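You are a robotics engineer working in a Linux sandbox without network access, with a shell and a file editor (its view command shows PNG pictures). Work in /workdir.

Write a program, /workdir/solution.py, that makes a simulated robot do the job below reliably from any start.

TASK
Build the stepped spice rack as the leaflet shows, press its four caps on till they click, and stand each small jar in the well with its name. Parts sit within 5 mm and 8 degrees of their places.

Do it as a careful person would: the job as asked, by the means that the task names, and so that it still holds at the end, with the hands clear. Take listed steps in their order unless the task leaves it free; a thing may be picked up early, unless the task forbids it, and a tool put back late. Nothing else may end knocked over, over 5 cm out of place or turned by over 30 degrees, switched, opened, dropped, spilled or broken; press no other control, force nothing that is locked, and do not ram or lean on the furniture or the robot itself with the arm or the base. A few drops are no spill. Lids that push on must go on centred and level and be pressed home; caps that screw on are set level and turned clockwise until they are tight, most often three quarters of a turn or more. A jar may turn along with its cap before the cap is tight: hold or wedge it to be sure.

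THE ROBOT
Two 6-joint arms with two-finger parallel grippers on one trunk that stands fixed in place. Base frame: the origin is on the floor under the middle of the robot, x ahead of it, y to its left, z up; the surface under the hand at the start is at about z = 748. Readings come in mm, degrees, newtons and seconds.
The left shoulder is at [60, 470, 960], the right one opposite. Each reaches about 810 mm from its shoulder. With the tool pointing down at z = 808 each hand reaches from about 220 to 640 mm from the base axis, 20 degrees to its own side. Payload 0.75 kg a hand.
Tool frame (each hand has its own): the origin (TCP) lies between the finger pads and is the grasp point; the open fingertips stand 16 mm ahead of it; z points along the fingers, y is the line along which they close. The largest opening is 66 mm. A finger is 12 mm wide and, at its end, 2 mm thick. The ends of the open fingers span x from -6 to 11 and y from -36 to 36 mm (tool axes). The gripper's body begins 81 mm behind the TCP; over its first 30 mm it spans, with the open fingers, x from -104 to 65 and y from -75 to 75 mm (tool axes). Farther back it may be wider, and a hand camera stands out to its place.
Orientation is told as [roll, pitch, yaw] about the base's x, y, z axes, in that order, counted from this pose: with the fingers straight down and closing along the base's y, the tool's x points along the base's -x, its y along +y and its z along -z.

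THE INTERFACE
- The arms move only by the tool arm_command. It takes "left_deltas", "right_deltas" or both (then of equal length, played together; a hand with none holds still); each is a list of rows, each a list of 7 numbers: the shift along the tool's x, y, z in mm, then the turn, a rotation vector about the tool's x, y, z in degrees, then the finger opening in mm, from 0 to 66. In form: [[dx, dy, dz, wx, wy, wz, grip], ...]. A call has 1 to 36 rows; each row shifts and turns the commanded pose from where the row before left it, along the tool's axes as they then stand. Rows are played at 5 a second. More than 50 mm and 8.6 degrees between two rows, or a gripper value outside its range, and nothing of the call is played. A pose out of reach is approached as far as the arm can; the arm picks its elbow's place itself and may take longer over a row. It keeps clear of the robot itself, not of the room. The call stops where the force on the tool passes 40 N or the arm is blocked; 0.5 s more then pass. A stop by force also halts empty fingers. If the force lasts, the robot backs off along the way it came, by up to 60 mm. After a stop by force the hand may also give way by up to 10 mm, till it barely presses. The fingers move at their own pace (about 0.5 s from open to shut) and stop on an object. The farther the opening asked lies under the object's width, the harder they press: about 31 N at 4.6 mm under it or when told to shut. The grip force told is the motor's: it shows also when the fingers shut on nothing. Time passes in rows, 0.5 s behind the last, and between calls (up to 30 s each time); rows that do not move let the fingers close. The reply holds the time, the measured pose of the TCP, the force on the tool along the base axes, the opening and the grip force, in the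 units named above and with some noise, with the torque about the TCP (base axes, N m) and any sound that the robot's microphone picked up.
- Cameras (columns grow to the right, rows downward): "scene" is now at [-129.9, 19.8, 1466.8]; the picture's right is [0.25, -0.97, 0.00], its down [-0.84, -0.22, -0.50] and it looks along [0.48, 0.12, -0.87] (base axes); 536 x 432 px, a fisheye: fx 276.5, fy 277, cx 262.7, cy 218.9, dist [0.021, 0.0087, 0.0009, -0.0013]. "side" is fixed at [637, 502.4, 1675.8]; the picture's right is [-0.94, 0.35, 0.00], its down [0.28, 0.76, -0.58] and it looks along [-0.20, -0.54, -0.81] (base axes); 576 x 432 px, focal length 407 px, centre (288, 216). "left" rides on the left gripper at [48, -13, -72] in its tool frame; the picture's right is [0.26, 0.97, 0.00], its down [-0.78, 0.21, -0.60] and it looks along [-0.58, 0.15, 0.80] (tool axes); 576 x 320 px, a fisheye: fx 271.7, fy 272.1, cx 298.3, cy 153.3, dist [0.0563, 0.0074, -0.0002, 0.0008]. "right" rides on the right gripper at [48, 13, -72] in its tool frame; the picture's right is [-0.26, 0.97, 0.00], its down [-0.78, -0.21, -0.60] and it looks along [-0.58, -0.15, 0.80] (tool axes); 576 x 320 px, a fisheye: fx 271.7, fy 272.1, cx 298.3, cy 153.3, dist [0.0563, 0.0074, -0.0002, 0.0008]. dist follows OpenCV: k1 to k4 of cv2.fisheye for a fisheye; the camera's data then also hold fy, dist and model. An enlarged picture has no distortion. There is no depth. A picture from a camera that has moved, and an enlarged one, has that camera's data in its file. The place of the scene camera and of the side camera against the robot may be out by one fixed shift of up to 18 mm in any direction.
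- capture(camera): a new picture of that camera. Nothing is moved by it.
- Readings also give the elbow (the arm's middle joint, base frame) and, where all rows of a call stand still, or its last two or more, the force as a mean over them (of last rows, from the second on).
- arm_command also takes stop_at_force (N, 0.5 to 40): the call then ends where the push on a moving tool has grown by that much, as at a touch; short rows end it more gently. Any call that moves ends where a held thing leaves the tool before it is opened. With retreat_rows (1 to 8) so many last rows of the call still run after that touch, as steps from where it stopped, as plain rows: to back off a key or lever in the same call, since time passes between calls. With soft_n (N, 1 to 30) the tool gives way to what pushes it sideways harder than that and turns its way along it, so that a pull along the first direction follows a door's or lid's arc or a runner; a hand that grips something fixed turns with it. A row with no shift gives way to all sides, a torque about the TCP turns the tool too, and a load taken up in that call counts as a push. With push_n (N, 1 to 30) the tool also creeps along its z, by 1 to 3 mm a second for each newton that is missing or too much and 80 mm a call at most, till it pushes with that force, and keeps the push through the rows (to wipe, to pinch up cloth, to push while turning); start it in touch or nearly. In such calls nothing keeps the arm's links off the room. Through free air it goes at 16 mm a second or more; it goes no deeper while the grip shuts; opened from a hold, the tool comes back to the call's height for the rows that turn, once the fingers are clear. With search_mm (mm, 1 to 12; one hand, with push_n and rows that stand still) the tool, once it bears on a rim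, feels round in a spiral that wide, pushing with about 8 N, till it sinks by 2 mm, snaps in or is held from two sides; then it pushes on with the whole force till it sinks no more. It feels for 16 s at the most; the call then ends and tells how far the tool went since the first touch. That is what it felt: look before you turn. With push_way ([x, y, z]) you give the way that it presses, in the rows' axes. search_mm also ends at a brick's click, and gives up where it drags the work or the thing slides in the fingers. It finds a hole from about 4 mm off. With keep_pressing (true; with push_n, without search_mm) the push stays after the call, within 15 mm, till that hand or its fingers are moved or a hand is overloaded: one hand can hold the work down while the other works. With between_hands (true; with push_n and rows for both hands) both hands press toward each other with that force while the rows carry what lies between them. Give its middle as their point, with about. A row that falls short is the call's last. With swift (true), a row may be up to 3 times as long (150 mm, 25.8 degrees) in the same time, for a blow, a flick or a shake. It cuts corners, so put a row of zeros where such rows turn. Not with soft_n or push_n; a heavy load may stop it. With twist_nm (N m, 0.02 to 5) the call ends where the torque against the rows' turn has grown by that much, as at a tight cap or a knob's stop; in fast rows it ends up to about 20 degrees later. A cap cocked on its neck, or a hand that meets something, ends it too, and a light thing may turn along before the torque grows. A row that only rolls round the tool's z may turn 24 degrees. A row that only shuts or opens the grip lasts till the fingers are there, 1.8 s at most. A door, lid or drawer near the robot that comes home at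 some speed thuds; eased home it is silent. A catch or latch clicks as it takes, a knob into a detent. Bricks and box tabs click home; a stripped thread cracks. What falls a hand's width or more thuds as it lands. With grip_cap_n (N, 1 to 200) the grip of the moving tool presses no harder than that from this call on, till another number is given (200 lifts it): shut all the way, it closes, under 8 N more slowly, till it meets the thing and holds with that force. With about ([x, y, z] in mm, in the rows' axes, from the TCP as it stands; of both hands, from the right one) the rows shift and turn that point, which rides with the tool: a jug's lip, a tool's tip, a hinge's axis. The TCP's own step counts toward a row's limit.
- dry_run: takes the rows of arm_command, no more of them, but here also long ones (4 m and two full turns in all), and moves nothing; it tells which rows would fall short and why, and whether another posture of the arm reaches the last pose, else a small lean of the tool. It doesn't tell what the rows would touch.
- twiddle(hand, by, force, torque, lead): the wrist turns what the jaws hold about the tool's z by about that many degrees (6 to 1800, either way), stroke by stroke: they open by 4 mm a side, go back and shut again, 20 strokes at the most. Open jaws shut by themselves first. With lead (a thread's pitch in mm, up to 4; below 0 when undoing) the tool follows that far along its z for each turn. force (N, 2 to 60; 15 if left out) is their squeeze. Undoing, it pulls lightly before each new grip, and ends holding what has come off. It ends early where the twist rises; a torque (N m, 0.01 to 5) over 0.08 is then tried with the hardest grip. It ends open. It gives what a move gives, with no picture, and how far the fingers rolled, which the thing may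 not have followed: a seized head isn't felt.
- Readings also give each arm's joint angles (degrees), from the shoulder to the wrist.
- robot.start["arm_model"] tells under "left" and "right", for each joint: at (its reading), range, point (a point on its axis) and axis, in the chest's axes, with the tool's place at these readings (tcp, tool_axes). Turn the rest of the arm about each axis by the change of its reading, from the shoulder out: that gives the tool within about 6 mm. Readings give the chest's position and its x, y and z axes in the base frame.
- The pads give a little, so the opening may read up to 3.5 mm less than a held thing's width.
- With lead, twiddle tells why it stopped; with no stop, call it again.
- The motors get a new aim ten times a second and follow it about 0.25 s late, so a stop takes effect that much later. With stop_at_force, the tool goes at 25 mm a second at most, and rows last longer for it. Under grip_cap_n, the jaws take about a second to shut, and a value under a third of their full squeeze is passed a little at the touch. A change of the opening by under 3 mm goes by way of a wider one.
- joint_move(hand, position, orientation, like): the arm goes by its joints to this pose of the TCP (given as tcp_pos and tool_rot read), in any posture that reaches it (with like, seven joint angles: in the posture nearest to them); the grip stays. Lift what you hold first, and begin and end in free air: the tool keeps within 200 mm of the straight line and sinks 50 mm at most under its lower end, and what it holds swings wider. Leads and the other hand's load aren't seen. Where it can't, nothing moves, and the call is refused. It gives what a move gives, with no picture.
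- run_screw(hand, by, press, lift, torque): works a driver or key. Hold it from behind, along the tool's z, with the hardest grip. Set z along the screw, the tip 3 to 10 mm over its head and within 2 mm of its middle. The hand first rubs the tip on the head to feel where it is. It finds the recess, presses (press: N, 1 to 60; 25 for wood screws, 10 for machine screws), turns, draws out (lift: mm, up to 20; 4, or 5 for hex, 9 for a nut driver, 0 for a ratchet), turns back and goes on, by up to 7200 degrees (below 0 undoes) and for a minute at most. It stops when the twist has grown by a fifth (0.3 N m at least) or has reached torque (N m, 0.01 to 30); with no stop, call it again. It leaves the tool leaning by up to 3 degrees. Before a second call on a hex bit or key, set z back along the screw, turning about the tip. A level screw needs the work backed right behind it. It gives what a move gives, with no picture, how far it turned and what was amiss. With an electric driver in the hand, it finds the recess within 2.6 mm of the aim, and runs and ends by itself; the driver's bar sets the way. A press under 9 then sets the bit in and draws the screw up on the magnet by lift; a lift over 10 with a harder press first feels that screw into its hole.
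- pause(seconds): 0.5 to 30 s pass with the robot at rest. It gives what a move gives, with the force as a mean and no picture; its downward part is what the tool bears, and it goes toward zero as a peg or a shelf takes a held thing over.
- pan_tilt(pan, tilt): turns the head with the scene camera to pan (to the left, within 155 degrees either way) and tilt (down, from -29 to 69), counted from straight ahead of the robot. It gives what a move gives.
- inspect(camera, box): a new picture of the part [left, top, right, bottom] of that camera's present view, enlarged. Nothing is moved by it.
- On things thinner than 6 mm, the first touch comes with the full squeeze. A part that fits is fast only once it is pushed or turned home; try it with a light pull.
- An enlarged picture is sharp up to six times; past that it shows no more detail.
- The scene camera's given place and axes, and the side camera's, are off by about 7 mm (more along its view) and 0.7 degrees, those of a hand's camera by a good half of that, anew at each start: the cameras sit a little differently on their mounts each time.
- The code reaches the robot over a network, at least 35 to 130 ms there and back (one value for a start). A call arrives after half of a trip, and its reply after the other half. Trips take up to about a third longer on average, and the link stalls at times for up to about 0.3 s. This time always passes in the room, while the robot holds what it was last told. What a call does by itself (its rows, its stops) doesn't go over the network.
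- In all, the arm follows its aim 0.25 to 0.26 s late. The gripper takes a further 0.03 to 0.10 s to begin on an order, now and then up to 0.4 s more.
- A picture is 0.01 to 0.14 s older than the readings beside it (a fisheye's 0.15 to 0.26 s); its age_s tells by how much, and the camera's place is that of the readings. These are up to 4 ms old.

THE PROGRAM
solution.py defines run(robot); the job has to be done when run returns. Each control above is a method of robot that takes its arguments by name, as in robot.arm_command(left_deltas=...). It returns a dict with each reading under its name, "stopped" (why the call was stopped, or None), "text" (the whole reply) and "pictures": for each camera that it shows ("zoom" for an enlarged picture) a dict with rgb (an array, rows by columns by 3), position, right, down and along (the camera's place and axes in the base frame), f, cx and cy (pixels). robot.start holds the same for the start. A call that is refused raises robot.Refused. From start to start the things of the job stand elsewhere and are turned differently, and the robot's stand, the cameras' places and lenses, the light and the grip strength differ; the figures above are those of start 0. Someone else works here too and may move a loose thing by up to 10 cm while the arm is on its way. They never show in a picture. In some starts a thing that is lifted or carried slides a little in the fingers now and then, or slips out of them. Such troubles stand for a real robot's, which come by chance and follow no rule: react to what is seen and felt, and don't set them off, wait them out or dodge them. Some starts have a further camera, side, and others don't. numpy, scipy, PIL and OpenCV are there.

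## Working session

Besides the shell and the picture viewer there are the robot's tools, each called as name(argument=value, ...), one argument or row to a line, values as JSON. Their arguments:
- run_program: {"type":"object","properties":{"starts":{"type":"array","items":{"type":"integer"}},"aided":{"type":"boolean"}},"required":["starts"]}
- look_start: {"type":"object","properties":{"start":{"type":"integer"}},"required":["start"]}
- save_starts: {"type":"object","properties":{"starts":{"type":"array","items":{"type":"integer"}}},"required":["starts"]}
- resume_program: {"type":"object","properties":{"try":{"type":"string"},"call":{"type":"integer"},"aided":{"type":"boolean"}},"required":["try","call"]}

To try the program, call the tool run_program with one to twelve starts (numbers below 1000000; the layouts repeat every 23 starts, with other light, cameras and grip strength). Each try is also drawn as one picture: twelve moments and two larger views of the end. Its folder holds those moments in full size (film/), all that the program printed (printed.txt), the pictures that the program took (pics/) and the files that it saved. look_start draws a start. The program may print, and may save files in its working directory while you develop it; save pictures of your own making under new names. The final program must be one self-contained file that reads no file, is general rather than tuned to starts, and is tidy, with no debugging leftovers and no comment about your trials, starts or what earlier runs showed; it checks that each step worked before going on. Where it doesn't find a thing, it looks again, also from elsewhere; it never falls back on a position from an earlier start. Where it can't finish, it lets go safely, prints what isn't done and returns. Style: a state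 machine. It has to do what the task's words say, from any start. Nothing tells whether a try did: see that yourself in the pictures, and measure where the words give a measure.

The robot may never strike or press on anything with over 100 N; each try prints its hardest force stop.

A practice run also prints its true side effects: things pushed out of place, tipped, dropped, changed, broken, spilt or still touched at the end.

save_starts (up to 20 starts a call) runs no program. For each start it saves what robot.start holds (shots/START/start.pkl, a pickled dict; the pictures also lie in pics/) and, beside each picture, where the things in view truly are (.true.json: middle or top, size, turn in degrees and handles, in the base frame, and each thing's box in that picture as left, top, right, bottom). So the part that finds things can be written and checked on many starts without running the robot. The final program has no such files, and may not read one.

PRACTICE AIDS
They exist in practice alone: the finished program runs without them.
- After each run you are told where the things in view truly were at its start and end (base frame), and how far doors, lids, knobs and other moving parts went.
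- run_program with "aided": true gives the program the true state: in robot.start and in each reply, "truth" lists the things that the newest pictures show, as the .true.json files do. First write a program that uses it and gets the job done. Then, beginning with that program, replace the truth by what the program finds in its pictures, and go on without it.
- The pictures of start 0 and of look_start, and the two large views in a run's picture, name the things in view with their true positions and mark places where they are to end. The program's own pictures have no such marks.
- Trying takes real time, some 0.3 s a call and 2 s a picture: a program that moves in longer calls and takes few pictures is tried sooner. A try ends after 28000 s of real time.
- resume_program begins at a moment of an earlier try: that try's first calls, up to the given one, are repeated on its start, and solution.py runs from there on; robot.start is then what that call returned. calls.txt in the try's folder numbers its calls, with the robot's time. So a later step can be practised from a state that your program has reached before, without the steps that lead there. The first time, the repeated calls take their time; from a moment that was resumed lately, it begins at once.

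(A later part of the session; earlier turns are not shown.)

```bash
cd /workdir; ls; ls dev dev/parts; wc -l dev/parts/*; cat dev/mock.py; cat dev/allmock.sh; cat dev/stub.py
```

```text
data
dev
pics
runs
shots
solution.py
start0
v
dev:
__pycache__
allmock.sh
build.py
cam22.pkl
crop.py
data.py
e1.py
exp.py
kitparam.py
lg.sh
lib.py
lst.py
mem.sh
mock.py
mont.py
par.sh
parts
parts_025
parts_026
parts_029
parts_029b
plot.py
railx.py
raw.py
rp.py
stats.py
stub.py
sub.py
t1.py
t10.py
t11.py
t12.py
t13.py
t14.py
t15.py
t16.py
t17.py
t18.py
t19.py
t2.py
t20.py
t21.py
t22.py
t23.py
t24.py
t25.py
t26.py
t27.py
t28.py
t29.py
t3.py
t30.py
t31.py
t32.py
t33.py
t34.py
t35.py
t36.py
t37.py
t38.py
t39.py
t4.py
t40.py
t41.py
t42.py
t43.py
t44.py
t45.py
t46.py
t47.py
t5.py
t50.py
t51.py
t6.py
t6b.py
t7.py
t8.py
t9.py
viz.py

dev/parts:
p10_geometry.py
p20_kinematics.py
p30_shapes.py
p35_kit.py
p40_fitting.py
p45_gripper.py
p50_arm.py
p55_plan.py
p57_finder.py
p70_planning.py
p75_world.py
p80_seats.py
p90_machine.py
   102 dev/parts/p10_geometry.py
    94 dev/parts/p20_kinematics.py
   159 dev/parts/p30_shapes.py
   166 dev/parts/p35_kit.py
   291 dev/parts/p40_fitting.py
    43 dev/parts/p45_gripper.py
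   317 dev/parts/p50_arm.py
    99 dev/parts/p55_plan.py
   271 dev/parts/p57_finder.py
   278 dev/parts/p70_planning.py
   358 dev/parts/p75_world.py
   165 dev/parts/p80_seats.py
   561 dev/parts/p90_machine.py
  2904 total
"""smoke test of the state machine with an ideal robot (no pictures)"""
from data import *
import sys,types,random
LOGFILE[0]=open('/tmp/mock%s.txt'%sys.argv[1],'w')
class R(FakeRobot):
    def __init__(s):
        super().__init__(); s.calls=0; s.leans=0
    def reply(s,arm,aim,text=''):
        q=arm.linkage.solve(aim); q=q-arm.lead(q,np.zeros(6)); T=arm.linkage.forward(q); s.calls+=1
        w=arm.opening
        if w==0 and B.transfer and B.transfer.grasp.width: w=B.transfer.grasp.width-2
        if STATE[0]=='press': text='heard: snap' if 'lean' in [f.name for f in __import__('traceback').extract_stack()] else ''
        h=arm.hand
        return {h+'_tool_rot':Rotation.from_matrix(T[:3,:3]@FINGERS_DOWN).as_euler('xyz',degrees=True),h+'_tcp_pos':T[:3,3],h+'_width':w,h+'_wrist_force':[0,0,0],'stopped':None,'text':text,'time_s':s.calls}
    def joint_move(s,hand,position,orientation,like):
        arm=B.world.arms[hand=='right']; return s.reply(arm,pose(position,Rotation.from_euler('xyz',orientation,degrees=True).as_matrix()@FINGERS_DOWN))
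    def arm_command(s,**kw):
        out={}
        [out.update(r) for r in list(map(lambda arm: s.reply(arm,arm.aim),[a for a in B.world.arms if a.hand+'_deltas' in kw]))]
        return out
Body.loose=False; STATE=[None]; Arm.FRICTION=Arm.FRICTION*1e-3; Arm.LOADED_FRICTION=Arm.LOADED_FRICTION*0; Arm.GIVE=Arm.GIVE*1e-3
def cp(self,state): state=getattr(state,'func',state); STATE[0]=state.__name__; log('['+state.__name__+']')
Builder.checkpoint=cp; Builder.felt_height=lambda s:0.0
def look(self,arm,doubts=(),head=None,rivals=None):
    if arm.held: arm.held.frame=arm.load
    if random.random()<P: return None
    return types.SimpleNamespace(doubted=[],views=[])
World.look=look; World.follow_rack=lambda s,v:False; World.refresh=lambda s,v,p:[]
def discover(self,*a):
    for p in ALL:
        if p not in self.parts: self.parts.append(p)
World.discover=discover; World.sift=discover; World.screened=lambda s,v:v; World.calibrate=lambda s,a,b:[]
P=float(sys.argv[2]) if len(sys.argv)>2 else 0
r=R(); B=Builder(r); W=B.world; W.parts=layout(int(sys.argv[1]))
W.parts=[p for p in W.parts if p.kind!='cap' or p.upright]
while W.missing('cap'):
    c=Part('cap',np.eye(4)); F=[f for f in Planner(W.arms,c,W.obstacles()+[Body(Shape().box((-140,-200,0),(140,200,20)),W.one('plinth').frame)]).free_places([Body(Shape().drum(0,0,50,0,30),p.frame) for p in W.loose()]) if f[0,3]<600]
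    c.frame=F[len(F)*len(W.missing('cap'))//5]; W.parts.append(c)
ALL=list(W.parts); W.one('plinth').seated=np.eye(4)
W.head=types.SimpleNamespace(zoom=lambda *a:None,tiles=lambda:[])
for a in W.arms: a.swing(a.parking)
B.run(B.choose); print(r.calls)
if B.seat and B.candidates()+[p for p in ALL if p.name==B.seat.name and not p.mounted]:
    for p in [p for p in ALL if p.name==B.seat.name and not p.mounted]:
        pl=Planner(W.arms,p,W.obstacles(p)); a=pl.easiest([p.frame]); b=pl.easiest([B.goal])
        print('left:',p.name,p.position.round(),round(lean_of(p.frame)),'pick',a and round(a.cost,1),'put',b and round(b.cost,1),[(o.name,round(float(o.shape.distance(place(inverse(o.frame),[p.middle]))[0]))) for o in W.obstacles(p) if o.shape.distance(place(inverse(o.frame),[p.middle]))[0]<60 and o.kind!='board'])
cd /workdir/dev
(for l in 19 14 12 0 2 3 5 7 8 9 10 11; do echo -n "$l: "; python mock.py $l $1 2>&1 | tail -3 | tr '\n' ' '; echo; done > /tmp/a.txt) & (for l in 16 15 21 22 1 4 6 13 17 18 20; do echo -n "$l: "; python mock.py $l $1 2>&1 | tail -3| tr '\n' ' '; echo; done > /tmp/b.txt); wait; cat /tmp/a.txt /tmp/b.txt | sed 's/The rack is built and filled./ok/' | cut -c1-150 | tr '\n' '|'
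import sys,os; sys.path.insert(0,'/workdir/dev')
os.environ['OMP_NUM_THREADS']='1'
from exp import go
def run(robot): go(robot)
```

```bash
cd /workdir/dev; cat parts/p10_geometry.py parts/p20_kinematics.py parts/p30_shapes.py parts/p35_kit.py
```

```text
import collections
import contextlib
import functools
import itertools
import math
import re
import time

import cv2
import numpy as np
from scipy.optimize import linear_sum_assignment
from scipy.spatial import ConvexHull
from scipy.spatial.transform import Rotation

# ----------------------------------------------------------------------------------------------
# Rigid poses (4 x 4 matrices, millimetres)
# ----------------------------------------------------------------------------------------------

UP = np.array([0.0, 0.0, 1.0])
FINGERS_DOWN = np.diag([-1.0, 1.0, -1.0])


LOGFILE = [None]  # DEV


def log(*words):  # DEV
    if LOGFILE[0]:  # DEV
        print(*words, file=LOGFILE[0], flush=True)  # DEV


def unit(v):
    v = np.asarray(v, float)
    return v / np.maximum(np.linalg.norm(v, axis=-1, keepdims=True), 1e-12)


def length(v):
    return float(np.linalg.norm(v))


def wrap(degrees):
    return (degrees + 180.0) % 360.0 - 180.0


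def rotation(vector):
    """Rotation matrix of a rotation vector in degrees."""
    return cv2.Rodrigues(np.radians(np.asarray(vector, float)))[0]


def rotation_vector(matrix):
    return np.degrees(Rotation.from_matrix(matrix).as_rotvec())


def pose(position=(0, 0, 0), axes=None):
    result = np.eye(4)
    result[:3, 3] = position
    if axes is not None:
        result[:3, :3] = axes
    return result


def flat_pose(x, y, z, yaw):
    return pose((x, y, z), rotation((0, 0, yaw)))


def inverse(frame):
    return pose(-frame[:3, :3].T @ frame[:3, 3], frame[:3, :3].T)


def place(frame, points):
    return np.asarray(points, float) @ frame[:3, :3].T + frame[:3, 3]


def shifted(frame, offset):
    return pose(frame[:3, 3] + offset, frame[:3, :3])


def nudged(frame, twist, centre=None):
    """The frame shifted by twist[:3] and turned by twist[3:] about a centre, in world axes."""
    centre = frame[:3, 3] if centre is None else centre
    turn = rotation(twist[3:])
    return pose(centre + twist[:3] + turn @ (frame[:3, 3] - centre), turn @ frame[:3, :3])


def twist_between(start, end):
    """The twist for which nudged(start, twist) is end."""
    return np.r_[end[:3, 3] - start[:3, 3], rotation_vector(end[:3, :3] @ start[:3, :3].T)]


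def yaw_of(frame):
    return math.degrees(math.atan2(frame[1, 0], frame[0, 0]))


def lean_of(frame):
    """Degrees between the frame's z axis and the vertical."""
    return math.degrees(math.acos(np.clip(frame[2, 2], -1.0, 1.0)))


def tool_axes(heading, tilt=0.0):
    """Fingers down, then tilted forward toward the heading; the hand camera trails behind."""
    return rotation((0, 0, heading)) @ rotation((0, -tilt, 0)) @ FINGERS_DOWN


# ----------------------------------------------------------------------------------------------
# Arm kinematics
# ----------------------------------------------------------------------------------------------

HANDS = ("left", "right")
UPPER_ARM = np.array([60.0, 0.0, 300.0])
FOREARM = 300.0
WRIST_TO_TCP = 200.0


def about_y(degrees):
    c, s = math.cos(math.radians(degrees)), math.sin(math.radians(degrees))
    return np.array([[c, 0.0, s], [0.0, 1.0, 0.0], [-s, 0.0, c]])


def about_z(degrees):
    c, s = math.cos(math.radians(degrees)), math.sin(math.radians(degrees))
    return np.array([[c, -s, 0.0], [s, c, 0.0], [0.0, 0.0, 1.0]])


class Linkage:
    """One arm: waist, shoulder, elbow, forearm roll, wrist pitch and tool roll, in degrees."""

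    def __init__(self, shoulder, mirrored):
        self.shoulder = np.asarray(shoulder, float)
        self.sign = -1.0 if mirrored else 1.0

    def chain(self, q):
        """Tool pose, a point on each joint's axis, and each axis."""
        s = self.sign
        waist = about_z(s * q[0])
        upper = waist @ about_y(q[1])
        fore = upper @ about_y(q[2])
        rolled = fore @ about_z(s * q[3])
        hand = rolled @ about_y(q[4])
        elbow = self.shoulder + upper @ UPPER_ARM
        wrist = elbow + FOREARM * fore[:, 2]
        tool = pose(wrist + WRIST_TO_TCP * hand[:, 2], hand @ about_z(s * q[5]))
        points = np.array([self.shoulder, self.shoulder, elbow, wrist, wrist, wrist])
        axes = np.array([s * UP, waist[:, 1], waist[:, 1], s * fore[:, 2], rolled[:, 1],
                         s * hand[:, 2]])
        return tool, points, axes

    def forward(self, q):
        return self.chain(q)[0]

    def elbow(self, q):
        """The elbow's position for many postures at once."""
        azimuth = np.radians(self.sign * q[:, 0])
        slope = np.radians(q[:, 1]) + math.atan2(UPPER_ARM[0], UPPER_ARM[2])
        return self.shoulder + length(UPPER_ARM) * np.c_[
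            np.sin(slope) * np.cos(azimuth), np.sin(slope) * np.sin(azimuth), np.cos(slope)]

    def jacobian(self, q, point=None):
        """Twist (mm, degrees) of a point that rides with the tool, for one degree of each joint."""
        tool, points, axes = self.chain(q)
        point = tool[:3, 3] if point is None else point
        return np.vstack([np.radians(np.cross(axes, point - points)).T, axes.T])

    def weight(self, q):
        """Torque of the arm's own weight on each joint, in N m."""
        tool, points, axes = self.chain(q)
        centres = ((points[1] + points[2]) / 2, 0.45 * points[2] + 0.55 * points[3],
                   place(tool, (-10.0, 0.0, -120.0)))
        torque = np.zeros(6)
        for centre, newtons, joints in zip(centres, (7.8, 6.9, 8.8), (2, 3, 6)):
            lever = (centre - points[:joints]) / 1000.0
            torque[:joints] += newtons * (lever[:, 0] * axes[:joints, 1]
                                          - lever[:, 1] * axes[:joints, 0])
        return torque

    def solve(self, tool):
        """Joint angles of the elbow-up posture for one pose or many; NaN where out of reach."""
        reach = tool[..., :3, 3] - WRIST_TO_TCP * tool[..., :3, 2] - self.shoulder
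        span, upper = np.linalg.norm(reach, axis=-1), length(UPPER_ARM)
        span = np.where((span > 60.0) & (span < upper + FOREARM), span, np.nan)
        azimuth = np.arctan2(reach[..., 1], reach[..., 0])
        slope = np.arctan2(np.hypot(reach[..., 0], reach[..., 1]), reach[..., 2])
        bend = np.arccos((span**2 - upper**2 - FOREARM**2) / (2 * upper * FOREARM))
        rise = np.arccos((span**2 + upper**2 - FOREARM**2) / (2 * span * upper))
        crook, dip = math.atan2(UPPER_ARM[0], UPPER_ARM[2]), slope - rise + bend
        out = np.stack([np.cos(azimuth), np.sin(azimuth), 0.0 * azimuth], axis=-1)
        sine, cosine = np.sin(dip)[..., None], np.cos(dip)[..., None]
        forearm = np.stack([cosine * out - sine * UP, np.cross(UP, out), sine * out + cosine * UP],
                           axis=-2)
        wrist = forearm @ tool[..., :3, :3]
        pitch = np.arccos(np.clip(wrist[..., 2, 2], -1.0, 1.0))
        twist = np.arctan2(wrist[..., 1, 2], wrist[..., 0, 2])
        roll = np.arctan2(wrist[..., 2, 1], -wrist[..., 2, 0])
        s = self.sign
        return np.degrees(np.stack([s * azimuth, slope - rise - crook, bend + crook, s * twist,
                                    pitch, s * roll], axis=-1))


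# ----------------------------------------------------------------------------------------------
# Shapes: convex solids (for sight lines and clearance) and the outlines that a camera sees
# ----------------------------------------------------------------------------------------------

class Shape:
    """A body made of boxes, convex hulls and solids of revolution about z, in its own frame."""

    def __init__(self):
        self.boxes, self.drums, self.hulls = [], [], []
        self.lines, self.rings, self.turned = [], [], []

    def box(self, low, high, outlined=True):
        low, high = np.array(low, float), np.array(high, float)
        self.boxes.append((low, high))
        if outlined:
            self.prism([(low[0], low[2]), (high[0], low[2]), (high[0], high[2]),
                        (low[0], high[2])], low[1], high[1])
        return self

    def prism(self, profile, near, far):
        """Outline of an (x, z) profile drawn out along y."""
        for y in (near, far):
            self.loop([(x, y, z) for x, z in profile])
        self.lines += [(np.array([x, near, z]), np.array([x, far, z])) for x, z in profile]
        return self

    def line(self, *corners):
        corners = np.array(corners, float)
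        self.lines += list(zip(corners, corners[1:]))
        return self

    def loop(self, corners):
        return self.line(*corners, corners[0])

    def drum(self, x, y, radius, bottom, top):
        self.drums.append((x, y, radius, bottom, top))
        return self

    def hull(self, points):
        self.hulls.append(np.unique(ConvexHull(points).equations.round(6), axis=0))
        return self

    def ring(self, x, y, z, radius, faces=None):
        """A circular edge; a soft one between two faces shows only where it is the silhouette."""
        self.rings.append((np.array([x, y, z], float), radius, faces))
        return self

    def lathe(self, x, y, profile):
        """Silhouette of a (radius, z) profile, given from the bottom up."""
        self.turned += [(np.array([x, y, 0.0]), a, b) for a, b in zip(profile, profile[1:])]
        steps = np.diff(profile, axis=0)
        for (radius, z), *faces in zip(profile[1:], steps, steps[1:]):
            self.ring(x, y, z, radius, faces)
        return self

    def corners(self):
        """For each box and drum, points whose hull it is."""
        angle = np.arange(12) * math.pi / 6
        circle = np.c_[np.cos(angle), np.sin(angle), np.zeros(12)]
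        found = [np.array(list(itertools.product(*zip(low, high)))) for low, high in self.boxes]
        return found + [np.vstack([radius * circle + (x, y, z) for z in ends])
                        for x, y, radius, *ends in self.drums]

    def bounds(self):
        lows = [low for low, _ in self.boxes] + [(x - r, y - r, z) for x, y, r, z, _ in self.drums]
        highs = [top for _, top in self.boxes] + [(x + r, y + r, z) for x, y, r, _, z in self.drums]
        return np.min(lows, axis=0), np.max(highs, axis=0)

    @property
    def middle(self):
        return np.mean(self.bounds(), axis=0)

    def outline(self, eye, focal, pitch):
        """Points about pitch pixels apart on all edges, and half the edge piece at each."""
        lines = list(self.lines)
        for centre, (r0, z0), (r1, z1) in self.turned:
            seen = eye - centre
            distance = math.hypot(seen[0], seen[1])
            facing = (r0 + (seen[2] - z0) * (r1 - r0) / (z1 - z0)) / max(distance, 1e-6)
            if abs(facing) < 1.0:
                for side in (-1.0, 1.0):
                    angle = math.atan2(seen[1], seen[0]) + side * math.acos(facing)
                    out = np.array([math.cos(angle), math.sin(angle), 0.0])
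                    lines.append((centre + r0 * out + z0 * UP, centre + r1 * out + z1 * UP))
        points, halves = [np.zeros((0, 3))], [np.zeros((0, 3))]
        if lines:
            starts, ends = np.array(lines).transpose(1, 0, 2)
            away = np.linalg.norm(np.linspace(starts, ends, 3) - eye, axis=2).mean(axis=0)
            pixels = np.linalg.norm(ends - starts, axis=1) * focal / away
            counts = np.clip(np.rint(pixels / pitch), 1, 60).astype(int)
            pieces = np.repeat((ends - starts) / counts[:, None], counts, axis=0)
            number = np.arange(len(pieces)) - np.repeat(np.cumsum(counts) - counts, counts)
            points.append(np.repeat(starts, counts, axis=0) + (number[:, None] + 0.5) * pieces)
            halves.append(0.38 * pieces)
        for centre, radius, faces in self.rings:
            pixels = radius * focal / length(centre - eye)
            count = int(np.clip(2 * math.pi * pixels / pitch, 10 + 6 * (pixels > 16.0), 48))
            angle = np.arange(count) * 2 * math.pi / count
            out = np.c_[np.cos(angle), np.sin(angle), np.zeros(count)]
            if faces:
                sight = eye - centre - radius * out
                below, above = (rise * (sight * out).sum(axis=1) > run * sight[:, 2]
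                                for run, rise in faces)
                out = out[below != above]
            half = radius * min(2.4 / count, math.sqrt(0.5 / pixels))
            points.append(centre + radius * out)
            halves.append(out[:, (1, 0, 2)] * (-half, half, 0.0))
        return np.vstack(points), np.vstack(halves)

    def blocks(self, eye, points, margin):
        """Whether the solids, grown by margin, cut each sight line from the eye to a point."""
        ray = points - eye
        ray = np.where(np.abs(ray) < 1e-9, 1e-9, ray)
        hit = np.zeros(len(points), bool)
        for low, high in self.boxes:
            t0, t1 = (low - margin - eye) / ray, (high + margin - eye) / ray
            enter, leave = np.minimum(t0, t1).max(axis=1), np.maximum(t0, t1).min(axis=1)
            hit |= (enter < leave) & (enter < 1.0) & (leave > 0.0)
        for faces in self.hulls:
            rate = ray @ faces[:, :3].T + 1e-12
            t = (margin - faces[:, :3] @ eye - faces[:, 3]) / rate
            enter = np.where(rate < 0.0, t, -np.inf).max(axis=1)
            leave = np.where(rate > 0.0, t, np.inf).min(axis=1)
            hit |= (enter < leave) & (enter < 1.0) & (leave > 0.0)
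        for x, y, radius, bottom, top in self.drums:
            offset = eye[:2] - (x, y)
            a, b = (ray[:, :2] ** 2).sum(axis=1), ray[:, :2] @ offset
            root = b * b - a * (offset @ offset - (radius + margin) ** 2)
            width = np.sqrt(np.maximum(root, 0.0))
            t0, t1 = (bottom - margin - eye[2]) / ray[:, 2], (top + margin - eye[2]) / ray[:, 2]
            enter = np.maximum((-b - width) / a, np.minimum(t0, t1))
            leave = np.minimum((-b + width) / a, np.maximum(t0, t1))
            hit |= (root > 0.0) & (enter < leave) & (enter < 1.0) & (leave > 0.0)
        return hit

    def distance(self, points):
        """Signed distance from each point to the solids."""
        nearest = np.full(len(points), np.inf)
        gaps = [np.maximum(low - points, points - high) for low, high in self.boxes]
        gaps += [np.c_[np.hypot(points[:, 0] - x, points[:, 1] - y) - radius,
                       np.maximum(bottom - points[:, 2], points[:, 2] - top)]
                 for x, y, radius, bottom, top in self.drums]
        for gap in gaps:
            outside = np.sqrt((np.maximum(gap, 0.0) ** 2).sum(axis=1))
            nearest = np.minimum(nearest, outside + np.minimum(gap.max(axis=1), 0.0))
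        return nearest


class Body:
    """A shape at a pose."""

    def __init__(self, shape, frame, name=""):
        self.shape, self.frame, self.name = shape, frame, name

    @property
    def position(self):
        return self.frame[:3, 3]


# ----------------------------------------------------------------------------------------------
# The kit. Each part's origin is the middle of its underside. In the finished rack x runs from
# the front to the back and y to the left.
# ----------------------------------------------------------------------------------------------

TABLE_TOP, BOARD_TOP = 748.0, 760.0
BOARD_HALF = np.array([169.7, 429.5])
HOLDERS = ((-105.0, 90.0), (-105.0, -90.0))
PLINTH_HEIGHT, GROOVE_DEPTH = 20.0, 12.0
SIDE_Y = 145.0
LOW_PEG, HIGH_PEG = (-42.4, 30.0), (21.0, 78.0)
PEG_HEIGHT = 24.0
SHELF_THICKNESS, WELL_DEPTH, WELL_PITCH = 14.0, 7.0, 51.0
RAIL_SEAT = (63.5, 105.0)
JAR_RADIUS, JAR_HEIGHT = 20.0, 70.0
CAP_RADIUS, CAP_HEIGHT = 9.0, 17.0
WEIGHTS = {"side": 0.7, "shelf": 1.3, "rail": 0.3, "jar": 0.7, "cap": 0.0}


def plinth_shape():
    shape = Shape().box((-88, -162, 0), (88, 162, PLINTH_HEIGHT))
    for y in (SIDE_Y, -SIDE_Y):
        shape.loop([(x, y + across, PLINTH_HEIGHT) for x, across in
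                    ((-75.6, -5.5), (75.6, -5.5), (75.6, 5.5), (-75.6, 5.5))])
    return shape


def side_shape():
    low, high = LOW_PEG[1], HIGH_PEG[1]
    shape = Shape().prism([(-75, 0), (75, 0), (75, 125), (69, 125), (69, 115), (58, 115), (58, 125),
                           (52, 125), (52, high), (-10, high), (-10, low), (-75, low)], -5, 5)
    for front, back, top in ((-75, 75, low), (-10, 75, high), (52, 75, 115), (52, 58, 125),
                             (69, 75, 125)):
        shape.box((front, -5, 0), (back, 5, top), outlined=False)
    for x, z in (LOW_PEG, HIGH_PEG):
        shape.drum(x, 0, 4.0, z, z + PEG_HEIGHT - 0.5).ring(x, 0, z + PEG_HEIGHT - 0.2, 3.5)
        shape.lathe(x, 0, [(4.0, z), (4.0, z + PEG_HEIGHT - 1.0)])
    return shape


def shelf_shape():
    shape = Shape().box((-28, -156, 0), (28, 156, SHELF_THICKNESS))
    for well in range(-2, 3):
        shape.ring(0, well * WELL_PITCH, SHELF_THICKNESS, 21.0)
    for y in (SIDE_Y, -SIDE_Y):
        shape.ring(0, y, SHELF_THICKNESS, 4.5)
    return shape


def rail_shape():
    inner, outer = SIDE_Y - 5.8, SIDE_Y + 5.8
    shape = Shape()
    for near, far, bottom in ((-158, 158, 10), (-inner, inner, 0), (outer, 158, 0),
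                              (-158, -outer, 0)):
        shape.box((-5, near, bottom), (5, far, 20), outlined=False)
    half = [(inner, 0), (inner, 10), (outer, 10), (outer, 0), (158, 0), (158, 20)]
    profile = half + [(-y, z) for y, z in reversed(half)]
    for x in (-5, 5):
        shape.loop([(x, y, z) for y, z in profile])
    shape.lines += [(np.array([-5.0, y, z]), np.array([5.0, y, z])) for y, z in profile]
    return shape


def jar_shape():
    spice, filling, lid, top = 18.3, 46.5, 56.2, 70.6
    shape = Shape().drum(0, 0, spice, 0, top).drum(0, 0, JAR_RADIUS, lid, top - 1.0)
    for z, radius in ((top, 19.0), (top, 17.5), (lid, JAR_RADIUS), (filling, spice), (3.0, spice)):
        shape.ring(0, 0, z, radius)
    shape.lathe(0, 0, [(spice, 3.0), (spice, filling)])
    return shape.lathe(0, 0, [(JAR_RADIUS, lid), (JAR_RADIUS, top - 1.0), (19.0, top)])


def cap_shape():
    shoulder, crown, foot = 12.3, 6.05, 8.8
    shape = Shape().drum(0, 0, CAP_RADIUS, 0, shoulder).drum(0, 0, crown, 0, CAP_HEIGHT)
    shape.ring(0, 0, CAP_HEIGHT, crown).ring(0, 0, 0, foot)
    return shape.lathe(0, 0, [(foot, 0), (CAP_RADIUS, shoulder), (crown, CAP_HEIGHT)])


def board_shape():
    """The work board, from the middle of its top, with the two holders for the sides."""
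    shape = Shape().box((*-BOARD_HALF, TABLE_TOP - BOARD_TOP), (*BOARD_HALF, 0))
    for x, y in HOLDERS:
        for near in (-16.0, 5.6):
            shape.box((x + near, y - 30, 0), (x + near + 10.4, y + 30, 13))
    return shape


def leaflet_shape():
    """The leaflet on its easel, from the middle of its lower edge."""
    half, depth, height = 212.0, 140.0, 275.0
    shape = Shape().line((0, -half, 3), (0, half, 3))
    for y in (half, -half):
        shape.line((0, y, 3), (depth / 3, y, height / 3 + 2))
    for step in np.arange(8) / 8:
        shape.box((depth * step + 2, -half, 0), (depth + 20, half, height * step + 3), False)
    return shape


SHAPES = {"plinth": plinth_shape(), "side": side_shape(), "shelf": shelf_shape(),
          "rail": rail_shape(), "jar": jar_shape(), "cap": cap_shape(), "board": board_shape(),
          "leaflet": leaflet_shape()}


class Part(Body):
    """A thing of the job. Once it is mounted, seated is its pose in the plinth's frame."""

    def __init__(self, kind, frame, name="", shape=None):
        super().__init__(shape or SHAPES[kind], frame, name or kind)
        self.kind = kind
        self.seated = None

    @property
    def mounted(self):
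        return self.seated is not None

    @property
    def loose(self):
        return self.kind in WEIGHTS and not self.mounted

    @property
    def round(self):
        return self.kind in ("jar", "cap")

    @property
    def middle(self):
        return place(self.frame, self.shape.middle)

    @property
    def lowest(self):
        return place(self.frame, np.vstack(self.shape.corners()))[:, 2].min()

    @property
    def upright(self):
        return lean_of(self.frame) < 30.0

    def overlaps(self, other):
        """Whether the two reach well into each other."""
        low, high = self.shape.bounds()
        points = np.vstack([box_points(low + 4.0, high - 4.0, 5.0), self.shape.middle])
        points = points[self.shape.distance(points) < -3.0]
        points = place(inverse(other.frame) @ self.frame, points)
        return other.kind != "board" and bool((other.shape.distance(points) < -1.0).any())

    def doubt(self, shift, turn, frame=None):
        """The spread of the pose, about a frame or else in world axes about the part's middle."""
        frame = pose(self.middle) if frame is None else frame
        scatter = own_spread(frame, shift, turn)
        if self.round:
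            scatter[3:] -= np.outer(self.frame[:3, 2], self.frame[:3, 2]) @ scatter[3:]
        return [self], np.where(np.abs(scatter) > 1e-6, scatter, 0.0), frame[:3, 3]

    def lookalikes(self):
        """Poses that look much like the present one: those of a rail moved lengthwise."""
        return [self.frame @ pose((0, way, 0)) for way in (-8.0, -4.0, 4.0, 8.0)
                if self.kind == "rail"]

    def resting_doubt(self):
        """The doubt about a loose part that has not been seen from nearby."""
        if self.round:
            return self.doubt((3.0, 3.0, 0.7), (0.0, 0.0, 5.0))
        shift = {"rail": (2.5, 6.0, 0.7), "shelf": (3.0, 3.0, 1.5), "side": (3.0, 3.0, 0.7)}
        turn = {"rail": (0.5, 0.0, 1.5), "shelf": (0.5, 3.0, 1.5), "side": (2.0, 0.5, 1.5)}
        return self.doubt(shift[self.kind], turn[self.kind], self.frame)
```

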